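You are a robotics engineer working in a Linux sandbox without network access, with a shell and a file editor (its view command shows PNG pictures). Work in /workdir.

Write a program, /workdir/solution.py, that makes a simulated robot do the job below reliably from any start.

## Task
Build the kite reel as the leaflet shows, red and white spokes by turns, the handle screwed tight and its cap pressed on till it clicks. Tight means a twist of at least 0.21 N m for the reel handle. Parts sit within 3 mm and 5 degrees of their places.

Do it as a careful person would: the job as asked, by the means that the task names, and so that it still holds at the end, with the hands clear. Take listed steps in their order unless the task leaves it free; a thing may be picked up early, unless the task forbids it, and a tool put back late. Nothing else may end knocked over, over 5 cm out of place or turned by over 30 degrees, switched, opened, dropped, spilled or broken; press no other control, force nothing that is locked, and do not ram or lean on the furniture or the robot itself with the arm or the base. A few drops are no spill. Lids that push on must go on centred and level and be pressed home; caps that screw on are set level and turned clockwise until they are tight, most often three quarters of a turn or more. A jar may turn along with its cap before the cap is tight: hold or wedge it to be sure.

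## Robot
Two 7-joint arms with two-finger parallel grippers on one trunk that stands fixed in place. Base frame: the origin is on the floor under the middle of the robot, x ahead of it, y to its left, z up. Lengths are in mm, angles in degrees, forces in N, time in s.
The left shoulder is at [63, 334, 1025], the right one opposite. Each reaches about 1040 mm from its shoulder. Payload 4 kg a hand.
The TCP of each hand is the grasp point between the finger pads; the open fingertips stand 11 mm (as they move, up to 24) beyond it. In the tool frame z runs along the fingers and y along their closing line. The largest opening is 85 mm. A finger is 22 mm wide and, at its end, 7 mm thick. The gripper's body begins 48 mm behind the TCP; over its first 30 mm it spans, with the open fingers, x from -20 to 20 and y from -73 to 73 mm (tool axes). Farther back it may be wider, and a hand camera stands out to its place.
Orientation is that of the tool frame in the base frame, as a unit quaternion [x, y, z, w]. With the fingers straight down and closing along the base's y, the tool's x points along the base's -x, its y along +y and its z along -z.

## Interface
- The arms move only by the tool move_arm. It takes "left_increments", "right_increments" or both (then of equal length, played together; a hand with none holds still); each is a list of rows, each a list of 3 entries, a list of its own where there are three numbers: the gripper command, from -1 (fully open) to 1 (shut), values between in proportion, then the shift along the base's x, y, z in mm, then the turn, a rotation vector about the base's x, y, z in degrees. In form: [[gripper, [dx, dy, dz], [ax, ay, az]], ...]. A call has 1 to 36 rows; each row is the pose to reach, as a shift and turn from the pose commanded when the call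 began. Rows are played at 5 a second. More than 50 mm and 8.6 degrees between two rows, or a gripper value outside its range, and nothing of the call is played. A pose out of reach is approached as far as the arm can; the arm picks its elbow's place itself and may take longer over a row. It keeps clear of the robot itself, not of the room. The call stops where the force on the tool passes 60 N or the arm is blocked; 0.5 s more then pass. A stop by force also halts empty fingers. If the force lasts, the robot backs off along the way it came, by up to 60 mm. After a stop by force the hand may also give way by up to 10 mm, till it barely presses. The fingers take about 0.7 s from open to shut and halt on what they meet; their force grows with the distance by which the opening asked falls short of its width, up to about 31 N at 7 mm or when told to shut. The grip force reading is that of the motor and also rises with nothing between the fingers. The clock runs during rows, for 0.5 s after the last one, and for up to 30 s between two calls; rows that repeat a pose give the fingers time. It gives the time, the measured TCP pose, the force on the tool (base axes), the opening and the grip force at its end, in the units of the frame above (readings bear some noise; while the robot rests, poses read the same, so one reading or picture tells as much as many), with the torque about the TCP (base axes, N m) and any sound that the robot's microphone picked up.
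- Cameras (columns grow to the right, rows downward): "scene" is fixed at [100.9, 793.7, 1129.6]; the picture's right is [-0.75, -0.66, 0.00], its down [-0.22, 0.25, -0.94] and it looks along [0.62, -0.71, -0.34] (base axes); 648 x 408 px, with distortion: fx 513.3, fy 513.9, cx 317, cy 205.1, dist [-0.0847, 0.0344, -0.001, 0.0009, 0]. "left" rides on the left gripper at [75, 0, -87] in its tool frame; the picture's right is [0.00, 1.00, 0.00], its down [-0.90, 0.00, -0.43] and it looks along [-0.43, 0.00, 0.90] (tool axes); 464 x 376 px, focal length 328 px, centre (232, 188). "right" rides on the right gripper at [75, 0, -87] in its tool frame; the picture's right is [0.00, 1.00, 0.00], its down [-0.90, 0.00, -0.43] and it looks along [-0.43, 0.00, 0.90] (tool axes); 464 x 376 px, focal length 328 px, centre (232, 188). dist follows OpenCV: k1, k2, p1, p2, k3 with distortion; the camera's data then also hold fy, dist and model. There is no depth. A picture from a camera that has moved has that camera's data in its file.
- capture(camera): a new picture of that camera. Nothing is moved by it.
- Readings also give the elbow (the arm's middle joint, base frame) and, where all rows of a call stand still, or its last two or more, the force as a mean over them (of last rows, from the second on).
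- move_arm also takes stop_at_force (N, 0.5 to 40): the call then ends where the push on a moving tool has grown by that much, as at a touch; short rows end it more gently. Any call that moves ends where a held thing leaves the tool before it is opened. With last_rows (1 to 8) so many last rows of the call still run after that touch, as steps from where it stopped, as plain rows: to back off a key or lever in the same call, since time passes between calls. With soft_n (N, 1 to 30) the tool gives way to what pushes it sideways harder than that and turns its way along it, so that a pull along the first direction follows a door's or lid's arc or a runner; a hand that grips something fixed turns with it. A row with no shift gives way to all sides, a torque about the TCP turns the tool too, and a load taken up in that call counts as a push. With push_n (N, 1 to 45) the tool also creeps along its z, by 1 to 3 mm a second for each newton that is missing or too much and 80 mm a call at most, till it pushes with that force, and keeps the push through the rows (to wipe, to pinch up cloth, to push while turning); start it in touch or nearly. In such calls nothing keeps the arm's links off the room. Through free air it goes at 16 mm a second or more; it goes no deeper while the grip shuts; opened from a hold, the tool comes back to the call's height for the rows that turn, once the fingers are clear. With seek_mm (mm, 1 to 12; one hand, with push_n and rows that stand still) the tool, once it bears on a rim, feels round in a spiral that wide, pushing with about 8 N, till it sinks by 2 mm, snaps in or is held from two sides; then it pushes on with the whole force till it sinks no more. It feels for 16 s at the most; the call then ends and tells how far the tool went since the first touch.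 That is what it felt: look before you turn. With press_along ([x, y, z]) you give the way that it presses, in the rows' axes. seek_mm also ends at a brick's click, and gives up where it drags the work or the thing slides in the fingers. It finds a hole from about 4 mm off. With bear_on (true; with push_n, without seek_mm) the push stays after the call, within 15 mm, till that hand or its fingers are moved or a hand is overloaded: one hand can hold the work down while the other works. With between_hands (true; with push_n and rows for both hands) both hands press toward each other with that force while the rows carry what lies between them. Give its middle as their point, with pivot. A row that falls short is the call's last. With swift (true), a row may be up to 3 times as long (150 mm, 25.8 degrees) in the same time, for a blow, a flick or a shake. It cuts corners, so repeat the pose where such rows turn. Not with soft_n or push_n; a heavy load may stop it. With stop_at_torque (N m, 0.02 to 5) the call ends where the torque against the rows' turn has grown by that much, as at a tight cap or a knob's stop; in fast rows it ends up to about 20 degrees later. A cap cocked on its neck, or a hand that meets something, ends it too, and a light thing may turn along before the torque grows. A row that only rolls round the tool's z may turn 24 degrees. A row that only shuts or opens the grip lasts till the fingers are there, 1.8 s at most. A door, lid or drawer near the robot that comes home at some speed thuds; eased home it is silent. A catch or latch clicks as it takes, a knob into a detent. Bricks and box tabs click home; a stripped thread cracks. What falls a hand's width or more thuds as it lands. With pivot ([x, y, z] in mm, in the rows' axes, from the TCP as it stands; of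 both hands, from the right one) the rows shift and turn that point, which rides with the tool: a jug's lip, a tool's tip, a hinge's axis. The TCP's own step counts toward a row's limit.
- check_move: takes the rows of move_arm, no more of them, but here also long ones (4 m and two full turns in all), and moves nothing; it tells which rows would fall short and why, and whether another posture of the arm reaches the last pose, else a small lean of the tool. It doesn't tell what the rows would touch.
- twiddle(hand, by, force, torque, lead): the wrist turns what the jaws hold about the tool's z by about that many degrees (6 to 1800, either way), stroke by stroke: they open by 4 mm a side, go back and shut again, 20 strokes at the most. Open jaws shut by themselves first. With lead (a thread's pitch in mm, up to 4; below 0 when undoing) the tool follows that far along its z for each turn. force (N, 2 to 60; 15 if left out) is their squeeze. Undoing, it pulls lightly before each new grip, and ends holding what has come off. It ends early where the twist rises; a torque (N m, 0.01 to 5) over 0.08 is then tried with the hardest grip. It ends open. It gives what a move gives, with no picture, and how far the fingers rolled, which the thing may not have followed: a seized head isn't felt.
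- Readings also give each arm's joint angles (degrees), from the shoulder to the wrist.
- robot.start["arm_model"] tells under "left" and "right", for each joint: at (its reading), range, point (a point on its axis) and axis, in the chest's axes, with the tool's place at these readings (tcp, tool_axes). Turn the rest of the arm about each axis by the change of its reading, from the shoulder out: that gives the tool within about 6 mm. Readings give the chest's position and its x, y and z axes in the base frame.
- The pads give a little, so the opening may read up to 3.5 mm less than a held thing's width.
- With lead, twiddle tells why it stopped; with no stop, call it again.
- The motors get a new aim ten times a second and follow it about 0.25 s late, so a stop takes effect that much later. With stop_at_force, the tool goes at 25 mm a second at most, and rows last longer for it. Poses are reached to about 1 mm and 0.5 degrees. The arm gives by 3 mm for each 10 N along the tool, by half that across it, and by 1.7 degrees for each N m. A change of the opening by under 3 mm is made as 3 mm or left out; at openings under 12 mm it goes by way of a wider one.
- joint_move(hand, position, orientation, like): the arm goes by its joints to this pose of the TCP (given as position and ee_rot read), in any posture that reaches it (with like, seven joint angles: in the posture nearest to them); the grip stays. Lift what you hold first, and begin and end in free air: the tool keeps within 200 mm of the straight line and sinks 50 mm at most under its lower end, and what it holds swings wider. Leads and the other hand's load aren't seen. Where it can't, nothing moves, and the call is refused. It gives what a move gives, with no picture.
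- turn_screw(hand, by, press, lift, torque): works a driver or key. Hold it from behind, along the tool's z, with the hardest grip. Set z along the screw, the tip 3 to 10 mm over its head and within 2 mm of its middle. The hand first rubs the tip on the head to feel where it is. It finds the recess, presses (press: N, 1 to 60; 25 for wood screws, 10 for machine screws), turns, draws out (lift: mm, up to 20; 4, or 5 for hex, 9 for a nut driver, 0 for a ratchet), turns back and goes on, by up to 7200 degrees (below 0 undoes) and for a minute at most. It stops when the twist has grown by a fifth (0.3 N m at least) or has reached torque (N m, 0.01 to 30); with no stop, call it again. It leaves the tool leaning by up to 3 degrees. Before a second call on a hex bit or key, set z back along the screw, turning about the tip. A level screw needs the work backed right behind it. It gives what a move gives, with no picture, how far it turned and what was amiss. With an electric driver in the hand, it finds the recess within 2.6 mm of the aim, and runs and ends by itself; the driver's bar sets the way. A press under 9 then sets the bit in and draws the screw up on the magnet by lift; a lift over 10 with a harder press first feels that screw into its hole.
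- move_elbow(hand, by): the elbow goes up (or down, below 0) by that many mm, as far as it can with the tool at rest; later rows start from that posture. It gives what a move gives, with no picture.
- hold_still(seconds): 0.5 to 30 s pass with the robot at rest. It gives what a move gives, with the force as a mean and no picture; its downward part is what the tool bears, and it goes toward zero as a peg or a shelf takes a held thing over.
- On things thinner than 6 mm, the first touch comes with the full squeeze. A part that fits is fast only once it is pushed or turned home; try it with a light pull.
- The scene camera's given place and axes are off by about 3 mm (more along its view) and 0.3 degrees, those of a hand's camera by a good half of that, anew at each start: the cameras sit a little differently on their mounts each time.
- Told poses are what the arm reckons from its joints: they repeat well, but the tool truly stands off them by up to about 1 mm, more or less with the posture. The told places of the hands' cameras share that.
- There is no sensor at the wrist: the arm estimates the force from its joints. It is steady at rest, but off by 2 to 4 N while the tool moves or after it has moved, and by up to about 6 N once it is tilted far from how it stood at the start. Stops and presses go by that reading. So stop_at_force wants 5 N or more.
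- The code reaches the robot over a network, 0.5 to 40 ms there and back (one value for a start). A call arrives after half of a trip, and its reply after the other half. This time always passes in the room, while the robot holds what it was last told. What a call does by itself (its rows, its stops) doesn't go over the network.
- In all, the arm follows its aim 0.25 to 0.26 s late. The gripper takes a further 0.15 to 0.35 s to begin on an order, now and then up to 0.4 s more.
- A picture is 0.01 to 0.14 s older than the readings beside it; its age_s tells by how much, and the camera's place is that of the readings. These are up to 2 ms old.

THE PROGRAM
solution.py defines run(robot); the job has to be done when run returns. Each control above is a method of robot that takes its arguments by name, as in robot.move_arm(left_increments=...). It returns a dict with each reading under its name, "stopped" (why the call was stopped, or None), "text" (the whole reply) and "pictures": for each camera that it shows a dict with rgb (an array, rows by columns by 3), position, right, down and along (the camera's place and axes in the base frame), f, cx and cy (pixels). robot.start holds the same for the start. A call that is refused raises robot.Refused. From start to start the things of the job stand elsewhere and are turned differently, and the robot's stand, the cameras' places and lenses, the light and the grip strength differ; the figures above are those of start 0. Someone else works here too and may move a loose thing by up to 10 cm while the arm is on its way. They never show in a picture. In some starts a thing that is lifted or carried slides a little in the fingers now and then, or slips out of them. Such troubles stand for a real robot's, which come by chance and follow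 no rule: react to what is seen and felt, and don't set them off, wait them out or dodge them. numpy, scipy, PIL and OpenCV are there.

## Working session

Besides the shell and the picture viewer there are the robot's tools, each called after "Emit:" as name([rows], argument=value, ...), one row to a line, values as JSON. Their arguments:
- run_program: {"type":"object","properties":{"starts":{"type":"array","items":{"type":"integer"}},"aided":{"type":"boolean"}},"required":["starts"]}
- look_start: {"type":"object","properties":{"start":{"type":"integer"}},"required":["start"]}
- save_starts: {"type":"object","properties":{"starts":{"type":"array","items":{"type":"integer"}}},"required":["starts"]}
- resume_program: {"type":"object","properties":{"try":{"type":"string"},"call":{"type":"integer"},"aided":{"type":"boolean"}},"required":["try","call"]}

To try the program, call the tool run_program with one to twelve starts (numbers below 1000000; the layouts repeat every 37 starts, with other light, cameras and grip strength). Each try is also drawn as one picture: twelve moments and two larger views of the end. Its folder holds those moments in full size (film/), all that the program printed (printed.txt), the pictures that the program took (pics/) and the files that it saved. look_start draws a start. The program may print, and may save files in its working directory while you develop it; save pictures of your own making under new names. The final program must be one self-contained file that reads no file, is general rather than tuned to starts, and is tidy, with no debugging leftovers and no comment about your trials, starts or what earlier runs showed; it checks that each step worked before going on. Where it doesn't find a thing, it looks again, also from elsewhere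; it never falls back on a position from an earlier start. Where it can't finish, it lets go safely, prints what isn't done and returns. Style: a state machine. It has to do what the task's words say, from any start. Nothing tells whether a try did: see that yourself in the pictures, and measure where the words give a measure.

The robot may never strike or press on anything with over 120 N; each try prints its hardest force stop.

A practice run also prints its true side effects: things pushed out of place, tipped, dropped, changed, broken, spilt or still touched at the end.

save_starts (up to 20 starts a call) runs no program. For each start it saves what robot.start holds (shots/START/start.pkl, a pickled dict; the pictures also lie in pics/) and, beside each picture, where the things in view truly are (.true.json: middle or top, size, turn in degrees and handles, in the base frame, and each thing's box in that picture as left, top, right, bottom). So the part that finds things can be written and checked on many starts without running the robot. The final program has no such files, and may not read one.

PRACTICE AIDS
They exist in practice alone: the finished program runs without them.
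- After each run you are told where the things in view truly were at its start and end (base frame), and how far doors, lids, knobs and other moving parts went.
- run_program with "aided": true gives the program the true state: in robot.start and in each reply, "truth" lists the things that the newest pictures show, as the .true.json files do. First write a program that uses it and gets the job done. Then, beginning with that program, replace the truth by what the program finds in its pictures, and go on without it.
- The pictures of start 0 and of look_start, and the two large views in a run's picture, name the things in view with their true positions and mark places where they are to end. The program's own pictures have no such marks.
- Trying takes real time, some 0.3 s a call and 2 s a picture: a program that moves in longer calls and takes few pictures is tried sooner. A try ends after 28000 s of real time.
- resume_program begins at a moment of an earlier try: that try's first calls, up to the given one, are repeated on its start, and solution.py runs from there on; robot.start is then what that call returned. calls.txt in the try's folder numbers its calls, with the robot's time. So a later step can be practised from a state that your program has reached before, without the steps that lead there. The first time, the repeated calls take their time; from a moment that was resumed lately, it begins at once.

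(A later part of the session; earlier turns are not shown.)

```bash
cd /workdir && cat src/p4.py
```

```text
# ---------------------------------------------------------------- the arms

class Arm:
    """One arm with its hand, its camera and what it holds."""

    UPPER_ARM, FOREARM, HAND = 421.0, 314.0, 310.0
    OPEN = 85.3

    def __init__(self, robot, side):
        self.robot, self.side = robot, side
        start = robot.start
        chest = Pose(start['chest position'], np.array(start['chest axes']).T)
        self.shoulder = chest.out(start['arm_model'][side]['point'][1])
        self.senses = np.where(np.arange(7) % 2, 1, 1 if side == 'left' else -1)
        self.mount_error = Pose([0, 0, 0])
        self.command = -1.0
        self.load = self.hold = None
        self.heard_click = False
        self.note(start)

    def note(self, reply):
        def reading(name):
            return np.array(reply[f'{self.side}_{name}'], float)

        self.pose = Pose(reading('position'), Rotation.from_quat(reading('ee_rot')).as_matrix())
        self.gap, self.joints = float(reading('finger_gap')), reading('joint angles') * self.senses
        self.force, self.torque = reading('ft_force'), reading('wrist_torque')
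        self.stopped = reply['stopped'] or ''
        self.heard_click |= bool(re.search('heard:.*(snap|click)', reply['text']))
        if self.load is not None:
            thing = self.load
            thing.pose = self.pose * self.hold
            if 'left the tool' in self.stopped or self.gap < thing.shape.width / 2:
                self.load = None
                thing.lose()
                raise Fault(f'the {thing.shape.name} slipped out of the {self.side} hand')

    def take(self, thing):
        self.load, self.hold = thing, self.pose.inverse() * thing.pose

    def spin_at(self, goal):
        """The spin about the goal's axis that is nearest to the load's own and suits its holes."""
        load = self.load.pose
        spin = bearing_of(goal.R.T @ turn_onto(load.axis, goal.axis) @ load.R[:, 0])
        return spin - wrap(spin, 60) if self.load.shape.holes else spin

    def azimuth(self, point):
        return bearing_of(point - self.shoulder)

    def posture(self, pose):
        """Joint angles for the pose with the elbow up, and the strain that it takes: 0 when
        it is easy, infinite when it is out of reach or needs a straight or flipped wrist."""
        wrist = pose.p - self.HAND * pose.axis - self.shoulder
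        span = np.linalg.norm(wrist)
        a, b, c = self.UPPER_ARM, self.FOREARM, np.clip(span, 200, 734)
        pitch = angle_between(UP, wrist) - np.degrees(np.arccos((a * a + c * c - b * b) / (2 * a * c)))
        elbow = 180 - np.degrees(np.arccos((a * a + b * b - c * c) / (2 * a * b)))
        forearm = turn([0, 0, bearing_of(wrist)]) @ turn([0, pitch + elbow, 0])
        hand = forearm.T @ pose.R @ turn([0, 0, 180])
        swivel, bend = bearing_of(hand[:, 2]), angle_between(hand[:, 2], UP)
        roll = bearing_of((turn([0, -bend, 0]) @ turn([0, 0, -swivel]) @ hand)[:, 0])
        joints = np.array([-bearing_of(wrist), pitch, 0, elbow, swivel, bend, roll])
        across = -np.sign(self.shoulder[1]) * pose.p[1]
        if not (255 < span < 727 and 10 < bend < 110 and abs(swivel) < 120 and abs(roll) < 158
                and across < 260):
            return joints, np.inf
        return joints, (0.15 * max(span - 680, 0) + 0.02 * abs(roll) + 0.1 * max(abs(roll) - 110, 0)
                        + 0.02 * abs(swivel) + 0.1 * max(abs(swivel) - 85, 0)
                        + 0.2 * max(30 - bend, 0))

    def strain(self, *poses):
        return max(self.posture(pose)[1] for pose in poses)

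    def route(self, goal, step):
        """Poses in a straight line to the goal; the wrist rolls the way that its range allows."""
        start = self.pose
        roll = turn_of(start.R.T @ turn_onto(goal.axis, start.axis) @ goal.R)[2]
        if angle_between(start.axis, goal.axis) > 45 or abs(roll) > 45:
            roll = self.posture(goal)[0][6] - self.joints[6]
        swing = turn_of(goal.R @ turn([0, 0, -roll]) @ start.R.T)

        def attitude(share):
            return turn(swing * share) @ start.R @ turn([0, 0, roll * share])

        pace = max(np.linalg.norm(turn_of(attitude(s + 0.01) @ attitude(s).T)) for s in (0, 0.5, 1))
        count = int(max(np.linalg.norm(goal.p - start.p) / step, pace * 100 / 7.5)) + 1
        return [Pose(start.p + (goal.p - start.p) * share, attitude(share))
                for share in np.arange(1, count + 1) / count]

    def rows(self, poses):
        return [[self.command, (pose.p - self.pose.p).tolist(),
                 turn_of(pose.R @ self.pose.R.T).tolist()] for pose in poses]

    def send(self, rows, **options):
        self.note(self.robot.move_arm(**{f'{self.side}_increments': rows}, **options))

    def reaches(self, poses):
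        rows = self.rows(poses[::-1][::len(poses) // 30 + 1][::-1])
        return 'short' not in self.robot.check_move(**{f'{self.side}_increments': rows})['text']

    def play(self, poses):
        """Goes through the poses, which are a row apart, in free air."""
        calls = np.array_split(np.arange(len(poses)), len(poses) // 22 + 1)
        for call in calls:
            rows = self.rows([poses[i] for i in call])
            self.send(rows + rows[-1:])
            self.check_arrival(poses[call[-1]])

    def check_arrival(self, goal):
        if (self.stopped or np.linalg.norm(self.pose.p - goal.p) > 8
                or np.linalg.norm(turn_of(self.pose.R @ goal.R.T)) > 5):
            raise Fault(f'the {self.side} arm did not get to {goal.p.round()} {self.stopped}')

    def go(self, goal, step=40.0):
        self.play(self.route(goal, step))

    def swing_to(self, goal):
        """Goes to the goal by the joints, into the posture with the elbow up."""
        self.note(self.robot.joint_move(
            hand=self.side, position=goal.p.tolist(),
            orientation=Rotation.from_matrix(goal.R).as_quat().tolist(),
            like=(self.posture(goal)[0] * self.senses).tolist()))
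        self.check_arrival(goal)

    def aim(self, goal, within=0.35):
        """Corrects what a move has missed sideways."""
        for _ in range(4):
            if (flat_distance(self.pose.p, goal.p) < within and abs(self.pose.p[2] - goal.p[2]) < 2
                    and np.linalg.norm(turn_of(self.pose.R @ goal.R.T)) < within):
                break
            self.go(goal, 10.0)

    def feel_to(self, goal, force=10.0, step=5.0):
        """Moves to the goal, but stops at a touch. Tells whether it touched."""
        poses = self.route(goal, step)
        for call in np.array_split(np.arange(len(poses)), len(poses) // 36 + 1):
            self.send(self.rows([poses[i] for i in call]), stop_at_force=force)
            if self.stopped:
                return True
        self.check_arrival(goal)
        return False

    def rise(self, height):
        """Goes straight up, also out of a touch."""
        steps = np.linspace(0, height, int(height / 15) + 2)[1:]
        self.send([[self.command, [0, 0, z], [0, 0, 0]] for z in [*steps.tolist(), height]])

    def stay(self, count=2, **options):
        self.send([[self.command, [0, 0, 0], [0, 0, 0]]] * count, **options)

    def open_to(self, gap):
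        self.load = None
        self.command = 1 - 2 * min(gap, self.OPEN) / self.OPEN
        self.stay()

    def shut(self):
        self.command = 1.0
        self.stay()

    def roll(self, angle, sink=0.0, step=22.0, **options):
        """Rolls the hand about its own axis; above 0 is clockwise when it points down."""
        count = int(abs(angle) / step) + 1
        self.send([[self.command, [0, 0, -sink * share], (self.pose.axis * angle * share).tolist()]
                   for share in np.arange(1, count + 1) / count], **options)

    def twist(self, angle, step, torque):
        """Rolls clockwise, but stops at this torque. Tells whether it met that."""
        self.roll(angle, step=step, stop_at_torque=torque)
        return 'torque' in self.stopped

    def look(self):
        picture = self.robot.capture(camera=self.side)['pictures'][self.side]
        return View(picture, self.side, self.pose, self.gap, self.mount_error)

    def fit_hold(self, view, tilt):
        """The load where the view shows it between the pads, turned by no more than about tilt."""
        def place(x, _):
            return view.tool * nudge(x, UP * 12) * view.tool.inverse(), view.camera

        model = Thing(self.load.shape, self.load.pose)
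        for spread, reach in (([3, 0.5, 3, 0.5, tilt, 1], 9.0), ([1, 0.3, 1, 0.3, 0.4 * tilt, 1], 3.0)):
            model.pose = place(fit_edges([view], [model], [], place, spread, reach), view)[0] * model.pose
        return model

    def measure_hold(self, view):
        """Updates how the load sits in the fingers, if it has slid or turned. A turn does not
        show on the cap's round top, and only faintly on a thing that is held from the side."""
        thing = self.load
        sideways = angle_between(self.hold.axis, -UP) > 35
        best = max(judge([view], thing, []), 0.14)
        for tilt in (0.2,) if thing.shape is CAP else (0.2, 5.0) if sideways else (5.0,):
            slid = self.fit_hold(view, tilt)
            shift = np.linalg.norm(view.project(slid.skin) - view.project(thing.skin), axis=1).mean()
            score = judge([view], slid, [])
            if shift > 2.0 and score > 1.1 * best:
                thing.pose = slid.pose
                self.take(thing)
            best = max(best, score)


# ---------------------------------------------------------------- planning

Grasp = collections.namedtuple('Grasp', 'cost pose grip gap away')


class Planner:
    """Chooses grips and ways that are in reach and clear of the parts."""

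    def __init__(self, bench):
        self.bench = bench

    def headroom(self, tool, gap):
        """How far the fingertips, and the rest of the hand, are above the ground."""
        low, high = hand_boxes(gap).transpose(1, 0, 2)[:, :, None]
        corners = np.where(list(itertools.product((0, 1), repeat=3)), high, low)
        corners = tool.out(np.concatenate([corners, corners * [1, -1, 1]], 1))
        above = (corners[..., 2] - self.bench.ground(corners)).min(1)
        return above[0], above[1:].min()

    def room(self, tool, gap, obstacles):
        """How far the hand is from the nearest obstacle."""
        local = tool.into(obstacles)
        near = (local[:, 2] < 50) & (np.abs(local[:, 1]) < 100) & (np.abs(local[:, 0] - 25) < 105)
        return box_distances(local[near], hand_boxes(gap)).min(initial=25.0)

    def grip_on(self, shape, pose, axes, spot, gap):
        """The hand's pose in the part's frame, as deep over the spot as the ground lets it go,
        and how far beyond the TCP that leaves the spot."""
        grip = Pose(spot - shape.grip_depth * axes[:, 2], axes)
        tips, body = np.min([self.headroom(pose * grip, width) for width in (shape.width, gap)], 0)
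        back = max(0.9 - tips, 4 - body, 0) / -(pose * grip).axis[2]
        if shape.holes:
            lowest = grip.out([[x, 0, finger_length(shape.width)] for x in (-11, 11)])[:, 2].min()
            back = max(back, (shape.holes[1] + 1 - lowest) / -axes[2, 2])
        return grip * Pose(-UP * back), shape.grip_depth + back

    def stances(self, thing, awkward):
        """(the thing's pose, yaw) for the sides from which the fingers may close on it."""
        shape = thing.shape
        for pose in [thing.pose] + [thing.pose * shape.flip] * shape.two_way:
            if abs(thing.lean - 90) < 45:
                rolls = (0, 12, -12, 22, -22, 32, -32) if awkward else (0,)
                yaws = bearing_of(pose.R.T @ -UP) + np.add.outer((0, 180), rolls).ravel()
            else:
                yaws = bearing_of(pose.R.T @ self.bench.board.R[:, 0]) + np.arange(0, 360, 15)
            for yaw in yaws:
                yield (pose, yaw) if shape.holes else (pose * Pose([0, 0, 0], turn(UP * yaw)), 0)

    def grasps(self, arm, thing, tilt, awkward):
        """The ways to take the thing with this tilt; awkward ones only serve to get it free."""
        shape, obstacles = thing.shape, self.bench.obstacles(thing)
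        height, deepest = shape.grip_height, finger_length(shape.width) - 0.8
        spots = [(height, shift) for shift in ((0, 4, -4, 8, -8) if awkward else (0, 4, -4))]
        if awkward and shape.size > 30 and abs(thing.lean - 90) < 45:
            spots = [(along, 0) for along in np.arange(height + 16, shape.height / 2 - 8, -8)]
        spares = (13, 7) if awkward else (24, 13)
        for (pose, yaw), spare in itertools.product(self.stances(thing, awkward), spares):
            axes, gap = tool_axes(yaw, tilt), shape.width + spare
            tool = pose * Pose(UP * height - shape.grip_depth * axes[:, 2], axes)
            if tool.axis[2] > -0.6 or arm.strain(tool) == np.inf:
                continue
            shunned = sum(np.linalg.norm(turn_of(tool.R @ R.T)) < 25 for R in thing.bad_grips)
            for (along, shift), back in itertools.product(spots, (0, 3, 6)):
                grip, depth = self.grip_on(shape, pose, axes, UP * along + shift * axes[:, 0], gap)
                tool = pose * grip * Pose(-UP * back)
                if depth + back > deepest or self.headroom(tool, gap)[0] < 0.8:
                    continue
                room = self.room(tool, gap, obstacles)
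                cost = (arm.strain(tool) - min(room, 14) - spare / 4 + 1.5 * (depth + back)
                        + 0.6 * abs(shift) + 0.5 * max(along - height, 0) + 12 * shunned)
                if room > (2 if awkward else 3) and cost < np.inf:
                    yield Grasp(cost, pose, pose.inverse() * tool, gap, UP)
                if room > 8 and depth + back < deepest - 1:
                    break

    def with_approach(self, arm, thing, grasp):
        """The grasp with the better way in and out: from above or along the fingers. Its cost
        grows where the load would scrape on something, or be hidden from the camera."""
        tool, obstacles = grasp.pose * grasp.grip, self.bench.obstacles(thing)
        outside = obstacles[np.linalg.norm(thing.pose.into(obstacles)[:, :2], axis=1) > 6.5]
        shown = unhidden(tool.out(CAMERA), thing.skin, self.bench.known(thing)).mean()
        options = []
        for away, extra in ((UP, 0.0), (-tool.axis, 5.0)):
            steps = [away * distance for distance in (12, 28, 45, 60, 75, 90)]
            hand = min(self.room(tool.moved(step), grasp.gap, obstacles) for step in steps)
            load = min(thing.distances(outside - step).min() for step in steps[1:])
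            extra += arm.strain(tool.moved(away * 70)) / 2 + 4 * max(3 - load, 0) + 12 * (1 - shown)
            options.append(grasp._replace(cost=grasp.cost + extra if hand > 2 else np.inf, away=away))
        return min(options, key=lambda option: option.cost)

    def best_grasps(self, arm, thing, tilt, awkward):
        best = []
        for grasp in sorted(self.grasps(arm, thing, tilt, awkward), key=lambda grasp: grasp.cost):
            if len(best) == 2 and grasp.cost > best[1].cost - 3:
                break
            grasp = self.with_approach(arm, thing, grasp)
            if grasp.cost < np.inf:
                best = sorted([*best, grasp], key=lambda grasp: grasp.cost)[:2]
        return best

    def placing(self, arm, thing, hold, goal, spins, lift):
        """(cost, pose of the hand) for the best of these spins with which a thing that is held
        this way is brought to the goal from above."""
        obstacles, gap = self.bench.obstacles(thing), thing.shape.width + 12
        best = (np.inf, None)
        for spin in spins:
            tool = goal * Pose([0, 0, 0], turn([0, 0, spin])) * hold.inverse()
            strain = arm.strain(tool, tool.moved(UP * lift))
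            if strain - 14 >= best[0]:
                continue
            tips, body = self.headroom(tool, gap)
            room = min(self.room(tool, gap, obstacles), body)
            if tips > -2 and room > -1 and strain - min(room, 14) < best[0]:
                best = (strain - min(room, 14), tool)
        return best

    def plan(self, arm, thing, tilts, goals, spins, lift, awkward=False):
        """The cheapest (grasp, goal) for taking the thing to one of the goals, which come with
        costs of their own; None if there is no way."""
        best = (np.inf, None)
        for tilt in tilts:
            grasps = self.best_grasps(arm, thing, tilt, awkward)
            for grasp, (extra, goal) in itertools.product(grasps, goals):
                cost = grasp.cost + extra + 0.3 * abs(tilt - tilts[0])
                if cost - 14 < best[0]:
                    cost += self.placing(arm, thing, grasp.grip.inverse(), goal, spins, lift)[0]
                    if cost < best[0]:
                        best = (cost, (grasp, goal))
        return best[1]

    def is_clear(self, arm, tool, obstacles):
        margin = 22.0 if arm.load is None else 6.0 if arm.load.shape is BASE else 12.0
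        if min(*self.headroom(tool, arm.gap), self.room(tool, arm.gap, obstacles)) < margin:
            return False
        if arm.load is None:
            return True
        load = Thing(arm.load.shape, tool * arm.hold)
        skin = load.skin
        return min(load.distances(obstacles).min(),
                   (skin[:, 2] - self.bench.ground(skin)).min()) > margin

    def track(self, arm, goal, bow):
        """Poses to the goal on a line that is set off sideways by bow. A load is kept low."""
        start, run = arm.pose.p, (goal.p - arm.pose.p) * [1, 1, 0]
        if arm.load is None or np.linalg.norm(run) < 60:
            return [arm.pose] + arm.route(goal, 20.0)
        side, slant = bow * unit(np.cross(UP, run)), unit(run) * min(0.2 * abs(bow), 20)
        corners = start + np.array([0 * run, side + slant, side + run - slant, run])
        lengths = np.cumsum([0, *np.linalg.norm(np.diff(corners, axis=0), axis=1)])
        poses = [arm.pose] + arm.route(goal, 20.0 * np.linalg.norm(goal.p - start) / lengths[-1])
        for i, length in enumerate(np.linspace(0, lengths[-1], len(poses))[1:-1], 1):
            x, y = (np.interp(length, lengths, corners[:, k]) for k in (0, 1))
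            poses[i] = Pose([x, y, min(start[2], goal.p[2])], poses[i].R)
        return poses

    def lift_over(self, arm, track, obstacles):
        """Poses, a row apart, that follow the track over everything: up, across and down."""
        heights = []
        for pose in track:
            lift = 0.0
            while lift < 300 and not self.is_clear(arm, pose.moved(UP * lift), obstacles):
                lift += 8.0
            heights.append(pose.p[2] + lift)
        padded = np.pad(heights, 1, 'edge')
        tops = np.max([padded[:-2], padded[1:-1], padded[2:]], 0)
        tops = np.minimum(np.maximum.accumulate(tops), np.maximum.accumulate(tops[::-1])[::-1])
        for i in range(1, len(tops)):
            tops[i] = max(tops[i], tops[i - 1] - 32)
            tops[-1 - i] = max(tops[-1 - i], tops[-i] - 32)
        across = [Pose([*pose.p[:2], top], pose.R) for pose, top in zip(track, tops)]
        up, down = tops[0] - arm.pose.p[2], heights[-1] - tops[-1]
        return ([arm.pose.moved(UP * z) for z in np.linspace(0, up, int(up / 20) + 2)[1:]] + across
                + [across[-1].moved(UP * z) for z in np.linspace(0, down, int(-down / 20) + 2)[1:]])

    def hazard(self, arm, poses):
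        """How badly the load could fall on this way: from high up, or near the board's edge."""
        middles = np.array([(pose * arm.hold).out(arm.load.shape.middle) for pose in poses])
        heights = middles[:, 2] - self.bench.board_top - arm.load.shape.height / 2
        return (10 + np.maximum(heights, 0) + np.maximum(self.bench.beyond_board(middles) + 70, 0)).sum()

    def way(self, arm, goal):
        """Poses, a row apart, that lead to the goal or to a clear place above it. A load goes
        round what is in its way rather than over it, where that is safer."""
        obstacles = self.bench.obstacles(arm.load)
        ways = [self.lift_over(arm, self.track(arm, goal, 0), obstacles)]
        if arm.load is None or flat_distance(arm.pose.p, goal.p) < 60:
            return ways[0]
        for bow in (45, -45, 105, -105):
            track = self.track(arm, goal, bow)
            if self.hazard(arm, track) < min(self.hazard(arm, way) for way in ways):
                poses = self.lift_over(arm, track, obstacles)
                if arm.strain(*poses) < arm.strain(*ways[0]) + 4:
                    ways.append(poses)
        return min(ways, key=lambda way: self.hazard(arm, way))
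```

```bash
cd /workdir && sed -n 1,400p src/p5.py
```

```text
# ---------------------------------------------------------------- the job

AXLE_TIP = 137.0
SEATS = {HUB: 15.0, DISC: 80.0, BEARING: 103.0, COLLAR: 112.0, HANDLE: 124.0, CAP: 214.0}
SPOKE_ENTRY, THREAD_LENGTH, CAP_BEAD = 10.0, 6.0, 1.5
TIGHT, FIRM = 0.21, 0.48
ANY_SPIN = np.arange(0, 360, 15)
HOLE_SPINS = np.arange(0, 360, 60)
UPRIGHT_TILTS = (0, 12, -12, 25, -25)
RAISING_TILTS = (-62, -50, -40, 50, 62)
SIDE_TILTS = (90, -90, 110, -110, 70, -70)


def spoke_seat(hole):
    return Pose(SPOKE_CIRCLE * heading(60 * hole) + UP * (BASE.holes[1] - SPOKE_ENTRY))


class Job:
    """The state machine. A state does its step, checks it and names the next state."""

    TRIES = 12

    def __init__(self, robot):
        self.robot = robot
        self.bench = Bench()
        self.planner = Planner(self.bench)
        self.left, self.right = Arm(robot, 'left'), Arm(robot, 'right')
        self.reel_lost = False
        self.state = 'survey'
        self.steps = {
            'survey': self.survey,
            'disc with axle': self.bring_base,
            'hub': self.fit_hub,
            **{f'red spoke {n + 1}': functools.partial(self.fit_spoke, RED_SPOKE, 2 * n)
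               for n in range(3)},
            **{f'white spoke {n + 1}': functools.partial(self.fit_spoke, WHITE_SPOKE, 2 * n + 1)
               for n in range(3)},
            'all spokes checked': self.check_spokes,
            'drilled disc': lambda: self.fit_on_axle(DISC),
            'ball bearing': lambda: self.fit_on_axle(BEARING, drop=2.0),
            'brass collar': lambda: self.fit_on_axle(COLLAR),
            'handle set on': self.set_handle_on,
            'handle run down': self.run_handle_down,
            'handle tight': self.tighten_handle,
            'cap set on': self.set_cap_on,
            'cap pressed home': self.press_cap}

    def run(self):
        states = list(self.steps)
        tries, faulted = dict.fromkeys(states, 0), False
        while self.state != 'done' and tries[self.state] < self.TRIES:
            tries[self.state] += 1
            try:
                if faulted:
                    self.recover()
                following = self.steps[self.state]()
                self.state = following or (states + ['done'])[states.index(self.state) + 1]
                faulted = False
            except Exception as fault:
                print(f'{self.state}: {fault}')
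                tries[self.state] += getattr(fault, 'gravity', 1) - 1
                faulted = True
        if self.state == 'done':
            print('the kite reel is built')
        else:
            print('not done:', ', '.join(states[states.index(self.state):]))
        self.finish()

    def recover(self):
        """After a fault: an empty hand opens and rises clear of whatever is near it."""
        for arm in (self.right, self.left):
            height = arm.pose.p[2] - self.bench.board_top
            if arm.load is None and height < 270:
                if arm.command > 0 and arm.gap > 3:
                    arm.open_to(arm.gap + 14)
                rise = max(135 - height, 20)
                arm.rise(rise if arm.strain(arm.pose.moved(UP * rise)) < np.inf else 20)
        if self.reel_lost:
            self.find_reel()

    def finish(self):
        """Puts down whatever is still held and takes the hands clear."""
        for arm in (self.left, self.right):
            for step in (self.set_aside, self.set_down_here, self.park):
                try:
                    step(arm)
                except Exception as fault:
                    print(f'clearing the {arm.side} hand: {fault}')

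    # ---- moving about

    def other(self, arm):
        return self.right if arm is self.left else self.left

    def parking(self, arm):
        return Pose(arm.shoulder + [380, np.sign(arm.shoulder[1]) * 170, 10], tool_axes(0))

    def park(self, arm):
        if self.bench.board is not None and flat_distance(arm.pose.p, self.parking(arm).p) > 20:
            self.travel(arm, self.parking(arm), alone=False)

    def travel(self, arm, goal, alone=True):
        """Takes the hand over everything to the goal, or as low above it as is clear."""
        if alone and abs(goal.p[1] - self.other(arm).pose.p[1]) < 400:
            self.park(self.other(arm))
        poses = self.planner.way(arm, goal)
        doubtful = np.linalg.norm(turn_of(goal.R @ arm.pose.R.T)) > 60 or abs(arm.joints[4]) > 80
        flipped = arm.joints[5] < 0 and flat_distance(goal.p, arm.pose.p) > 30
        if not flipped and (not doubtful or arm.reaches(poses)):
            arm.play(poses)
            return
        arm.go(self.airy(arm, arm.pose, arm.pose.R), 20.0)
        above = self.airy(arm, goal, goal.R)
        try:
            arm.swing_to(above)
        except self.robot.Refused:
            stages = arm.route(above, 25.0)
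            for stage in stages[::-5][::-1]:
                arm.swing_to(stage)
        arm.play(self.planner.way(arm, goal))

    def airy(self, arm, pose, R):
        """A pose in reach, high above the parts, over or short of the given one."""
        high = Pose([*pose.p[:2], self.bench.board_top + 290], R)
        inward = -heading(arm.azimuth(pose.p))
        options = [high.moved(inward * back) for back in (0, 40, 80, 120)]
        return next((option for option in options if arm.strain(option) < np.inf), options[-1])

    def view_of(self, arm, point, yaw, tilt, distance):
        """The hand's pose from which its camera has the point a little above the middle."""
        axes = tool_axes(yaw, tilt)
        return Pose(point - axes @ (CAMERA + [-0.33 * distance, 0, distance]), axes)

    def look_from_two_sides(self, point, arm=None):
        arms = [arm] if arm else sorted((self.left, self.right),
                                        key=lambda arm: flat_distance(arm.shoulder, point))
        for arm in arms:
            facing = arm.azimuth(point)
            for tilt in (20, 35):
                poses = [self.view_of(arm, point, facing, tilt, 250).turned(
                    turn(heading(facing) * swing), point) for swing in (-22, 22)]
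                if arm.strain(*poses) < np.inf and arm.load is None:
                    self.travel(arm, poses[0])
                    arm.open_to(arm.OPEN)
                    views = [arm.look()]
                    self.travel(arm, poses[1])
                    return views + [arm.look()]
        return []

    def look_over_table(self, dx=0, dy=0, tilt=25):
        views = []
        for arm, ys in ((self.right, (-420, -230, -40)), (self.left, (160, 360, 560))):
            poses = [Pose([565 + dx, y + dy, self.bench.board_top + 276], tool_axes(0, tilt))
                     for y in ys]
            poses = [pose for pose in poses if arm.strain(pose) < np.inf]
            if arm.load is not None or not poses:
                continue
            if self.bench.board is None:
                arm.swing_to(poses[0])
            else:
                self.park(self.other(arm))
                self.travel(arm, poses[0])
            arm.open_to(arm.OPEN)
            for pose in poses:
                arm.go(pose)
                views.append(arm.look())
            arm.go(self.parking(arm))
        return views

    # ---- finding things

    def survey(self):
        bench, views = self.bench, []
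        bench.board = None
        for arm in (self.left, self.right):
            arm.swing_to(self.parking(arm))
        for shift in ((0, 0), (90, 95)):
            views += self.look_over_table(*shift)
            bench.find_discs(views)
            for shape in SPOKES:
                bench.find([thing for thing in bench.things if thing.shape is shape], views)
            if len(bench.known()) >= 8:
                break
        bench.place_board()
        for thing in bench.known():
            bench.settle(thing)
        for shape in (BEARING, CAP, HANDLE, HUB, COLLAR):
            things = [bench.one(shape)]
            bench.find(things, views) or bench.find(things, views, 'fallen')
        for disc in (bench.base, bench.disc):
            if disc.pose is None:
                self.locate(disc)
        for arm in (self.right, self.left):
            self.calibrate(arm, min(bench.base, bench.disc,
                                    key=lambda disc: flat_distance(disc.middle, arm.shoulder)))
        for view in views:
            view.camera = view.told * getattr(self, view.side).mount_error
        for thing in bench.known(bench.base, bench.disc):
            thing.pose = fit_pose(thing.views, thing, bench.known(thing), [4, 4, 1, 0.3, 0.3, 1], 5)
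        bench.place_board()
        for thing in bench.known():
            bench.settle(thing)

    def calibrate(self, arm, disc):
        """Finds how the camera sits on the hand, from views of a disc with the wrist rolled."""
        facing = arm.azimuth(disc.middle)
        options = [tool_axes(facing, tilt) for tilt in (0, 10, 20, 30)]
        options = [Pose(disc.pose.p - 225 * axes[:, 2], axes) for axes in options]
        above = min(options, key=lambda pose: arm.strain(pose) + 0.1 * angle_between(pose.axis, -UP))
        self.travel(arm, above * Pose([0, 0, 0], turn([0, 0, -100])))
        views = [arm.look()]
        for _ in range(2):
            arm.roll(100)
            arm.stay()
            views.append(arm.look())
        others = self.bench.known(disc)

        def place(x, view):
            return nudge(x[6:], disc.pose.p), view.told * Pose(x[:3], turn(x[3:6]))

        spread = [3, 3, 3, 0.3, 0.3, 0.2, 5, 5, 0.1, 0.1, 0.1, 2]
        x = fit_edges(views, [disc], others, place, spread, 9.0)
        mount_error = Pose(x[:3], turn(x[3:6]))
        model = Thing(disc.shape, nudge(x[6:], disc.pose.p) * disc.pose)
        for view in views:
            view.camera = view.told * mount_error
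        if min(judge([view], model, others) for view in views) < self.bench.SURE:
            disc.lose()
            raise Fault(f'the {disc.shape.name} was not where it had been seen')
        arm.mount_error, disc.pose = mount_error, model.pose

    def spot(self, thing, views):
        """Looks for a lost thing in the views; tells whether it was found."""
        for kind in ('usual', 'fallen', 'leaning'):
            if thing.shape.holes:
                self.bench.find_discs(views, kind)
            else:
                self.bench.find([thing], views, kind)
            if thing.pose is not None:
                return True
        return False

    def study(self, thing):
        """Measures height and slope of a thing that does not simply stand on the board. Tells
        whether it is there."""
        bench = self.bench
        inside = bench.beyond_board(thing.middle) < -min(thing.shape.size + 5, 40)
        if inside and thing.lean < 5 and abs(thing.pose.p[2] - bench.board_top) < 3:
            return True
        views = self.look_from_two_sides(thing.middle)
        if not views:
            return True
        score, pose = bench.refine(thing, thing.pose, views, views[0])
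        if score < bench.SURE:
            thing.refute()
            return self.spot(thing, views)
        thing.pose, thing.views = pose, views
        bench.settle(thing)
        return True

    def locate(self, thing):
        """Makes sure where a loose thing is: looks where it was last seen, then all over the table."""
        if thing.pose is not None and self.study(thing):
            return
        looks = [functools.partial(self.look_over_table, *where)
                 for where in ((0, 0, 25), (90, 95, 25), (110, -60, 45))]
        if thing.last_seen is not None:
            near = np.array([*thing.last_seen[:2], self.bench.board_top + 20])
            looks.insert(0, functools.partial(self.look_from_two_sides, near))
        if not any(self.spot(thing, look()) and self.study(thing) for look in looks):
            thing.false_finds.clear()
            raise Fault(f'the {thing.shape.name} was not found', gravity=5)

    def watch_reel(self, view):
        """Updates the reel's place from the view; it is a fault if that has changed much."""
        if not self.bench.follow_reel(view):
            self.reel_lost = not self.bench.search_reel(view, 130)
            raise Fault('the reel is not to be seen' if self.reel_lost else 'the reel has been moved')

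    def find_reel(self):
        """Looks for the reel from both sides of where it was, then all over the table."""
        near = self.bench.base.middle
        for look in (lambda: self.look_from_two_sides(near), self.look_over_table):
            if any(self.bench.search_reel(view, 250) for view in look()):
                self.reel_lost = False
                return
        raise Fault('the reel was not found')

    def look_at_reel(self, arm, above=0.0):
        """Looks at the reel from over its top, or as near to that as the arm reaches."""
        bench = self.bench
        top = max(thing.skin[:, 2].max() for thing in [bench.base, *bench.fitted()])
        over = np.array([*bench.base.pose.p[:2], max(top, bench.board_top + above) + 50])
        facing = arm.azimuth(over)
        poses = [Pose(over - back * heading(facing), tool_axes(facing, tilt))
                 for back, tilt in ((25, 8), (40, 16), (70, 28), (120, 45), (170, 58))]
        self.travel(arm, next((pose for pose in poses if arm.strain(pose) < 5), poses[-1]))
        return arm.look()

    # ---- taking and putting

    def pick(self, arm, thing, grasp):
        """Takes the thing, which is looked at again from near by and between the fingers."""
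        bench, shape, grip, away = self.bench, thing.shape, grasp.grip, grasp.away
        thing.pose, tool = grasp.pose, grasp.pose * grip
        if arm.gap < grasp.gap - 2 or arm.gap > grasp.gap + 3:
            arm.open_to(grasp.gap)
        starts = [tool.moved(away * distance) for distance in range(30, 130, 10)]
        obstacles = bench.obstacles()
        self.travel(arm, next((start for start in starts if arm.strain(start) < np.inf
                               and self.planner.is_clear(arm, start, obstacles)), starts[0]))
        view = arm.look()
        if not bench.follow(thing, view):
            thing.refute()
            self.spot(thing, [view])
            raise Fault(f'the {shape.name} was not where it had been seen')
        if flat_distance(thing.pose.p, grasp.pose.p) > 9:
            raise Fault(f'the {shape.name} has moved')
        tool = thing.pose * grip
        way_in = away * (arm.pose.p[2] - tool.p[2]) / away[2]
        arm.go(tool.moved(way_in))
        thing.bad_grips.append(tool.R)
        if arm.feel_to(tool, force=9.0):
            if arm.pose.p[2] > tool.p[2] + 2.5:
                arm.go(tool.moved(way_in), 15.0)
                raise Fault(f'the fingers met something above the {shape.name}')
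            arm.rise(1.5)
        found = bench.follow(thing, arm.look(), reach=6.0)
        miss = arm.pose.into((thing.pose * grip).p)
        if not found or abs(miss[0]) > 3.5 or abs(miss[1]) > 5:
            thing.lose()
            arm.go(tool.moved(way_in), 15.0)
            raise Fault(f'the {shape.name} is not between the fingers')
        if np.abs(miss[:2]).max() > 1.2:
            arm.go(Pose([*(thing.pose * grip).p[:2], arm.pose.p[2]], arm.pose.R))
        arm.shut()
        if abs(arm.gap - shape.width) > 3:
            thing.lose()
            arm.open_to(grasp.gap)
            arm.go(tool.moved(way_in), 15.0)
            raise Fault(f'the fingers did not close on the {shape.name}')
        hold = arm.pose.inverse() * thing.pose
        held_at = hold.out(UP * shape.grip_height)
        hold = hold.turned(turn_onto(hold.axis, hold.axis * [1, 0, 1]), held_at)
        thing.pose = arm.pose * hold.moved(held_at * [0, -1, 0])
        arm.take(thing)
        arm.heard_click = False
        if away[:2].any():
            arm.go(arm.pose.moved(0.7 * way_in), 12.0)
        thing.bad_grips.clear()
        thing.false_finds.clear()

    def let_go(self, arm):
        arm.open_to(arm.load.shape.width + 14)

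    def hand_pose(self, arm, goal, spins, lift):
        """The hand's pose that has its load at the goal. Once over that, the load keeps its spin."""
        load = arm.load.pose
        over = flat_distance(load.p, goal.p) < 20 and angle_between(load.axis, goal.axis) < 20
        for choice in ([arm.spin_at(goal)], spins) if over else (spins,):
            tool = self.planner.placing(arm, arm.load, arm.hold, goal, choice, lift)[1]
            if tool is not None:
                return tool
        raise Fault(f'no way to bring the {arm.load.shape.name} to its place')

    def put_down(self, arm, goal, spins=ANY_SPIN):
        thing = arm.load
        self.travel(arm, self.hand_pose(arm, goal, spins, 30))
        arm.measure_hold(arm.look())
        tool = self.hand_pose(arm, goal, spins, 30)
        self.travel(arm, tool)
        if not arm.feel_to(tool.moved(UP * 4)):
            arm.feel_to(tool.moved(UP * -9), force=7.0, step=1.5)
        miss = arm.pose.p[2] - tool.p[2]
        if miss > 10:
            raise Fault(f'the {thing.shape.name} met something on its way down')
        self.let_go(arm)
        spot = np.array([*thing.middle[:2], self.bench.board_top])
        thing.pose, thing.views = resting_pose(thing.shape, thing.pose.R, spot), []
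        self.bench.settle(thing)

    def set_aside(self, arm):
        """Puts the load down on a free place: upright if that can be done, and if need be with
        the fingertips touching down first."""
        thing = arm.load
        if thing is None:
            return
        attitudes = [np.eye(3), *map(lying_attitude, range(0, 360, 60)), thing.pose.R]
        for attitude, above in itertools.product(attitudes, (0, 9)):
            for _, goal in self.free_goals(thing, attitude):
                goal = goal.moved(UP * above)
                if self.planner.placing(arm, thing, arm.hold, goal, ANY_SPIN, 30)[1] is not None:
                    self.put_down(arm, goal)
                    return
        raise Fault(f'no place to put the {thing.shape.name} down')

    def set_down_here(self, arm):
        """Lowers the load straight down until it touches, and lets go of it."""
```

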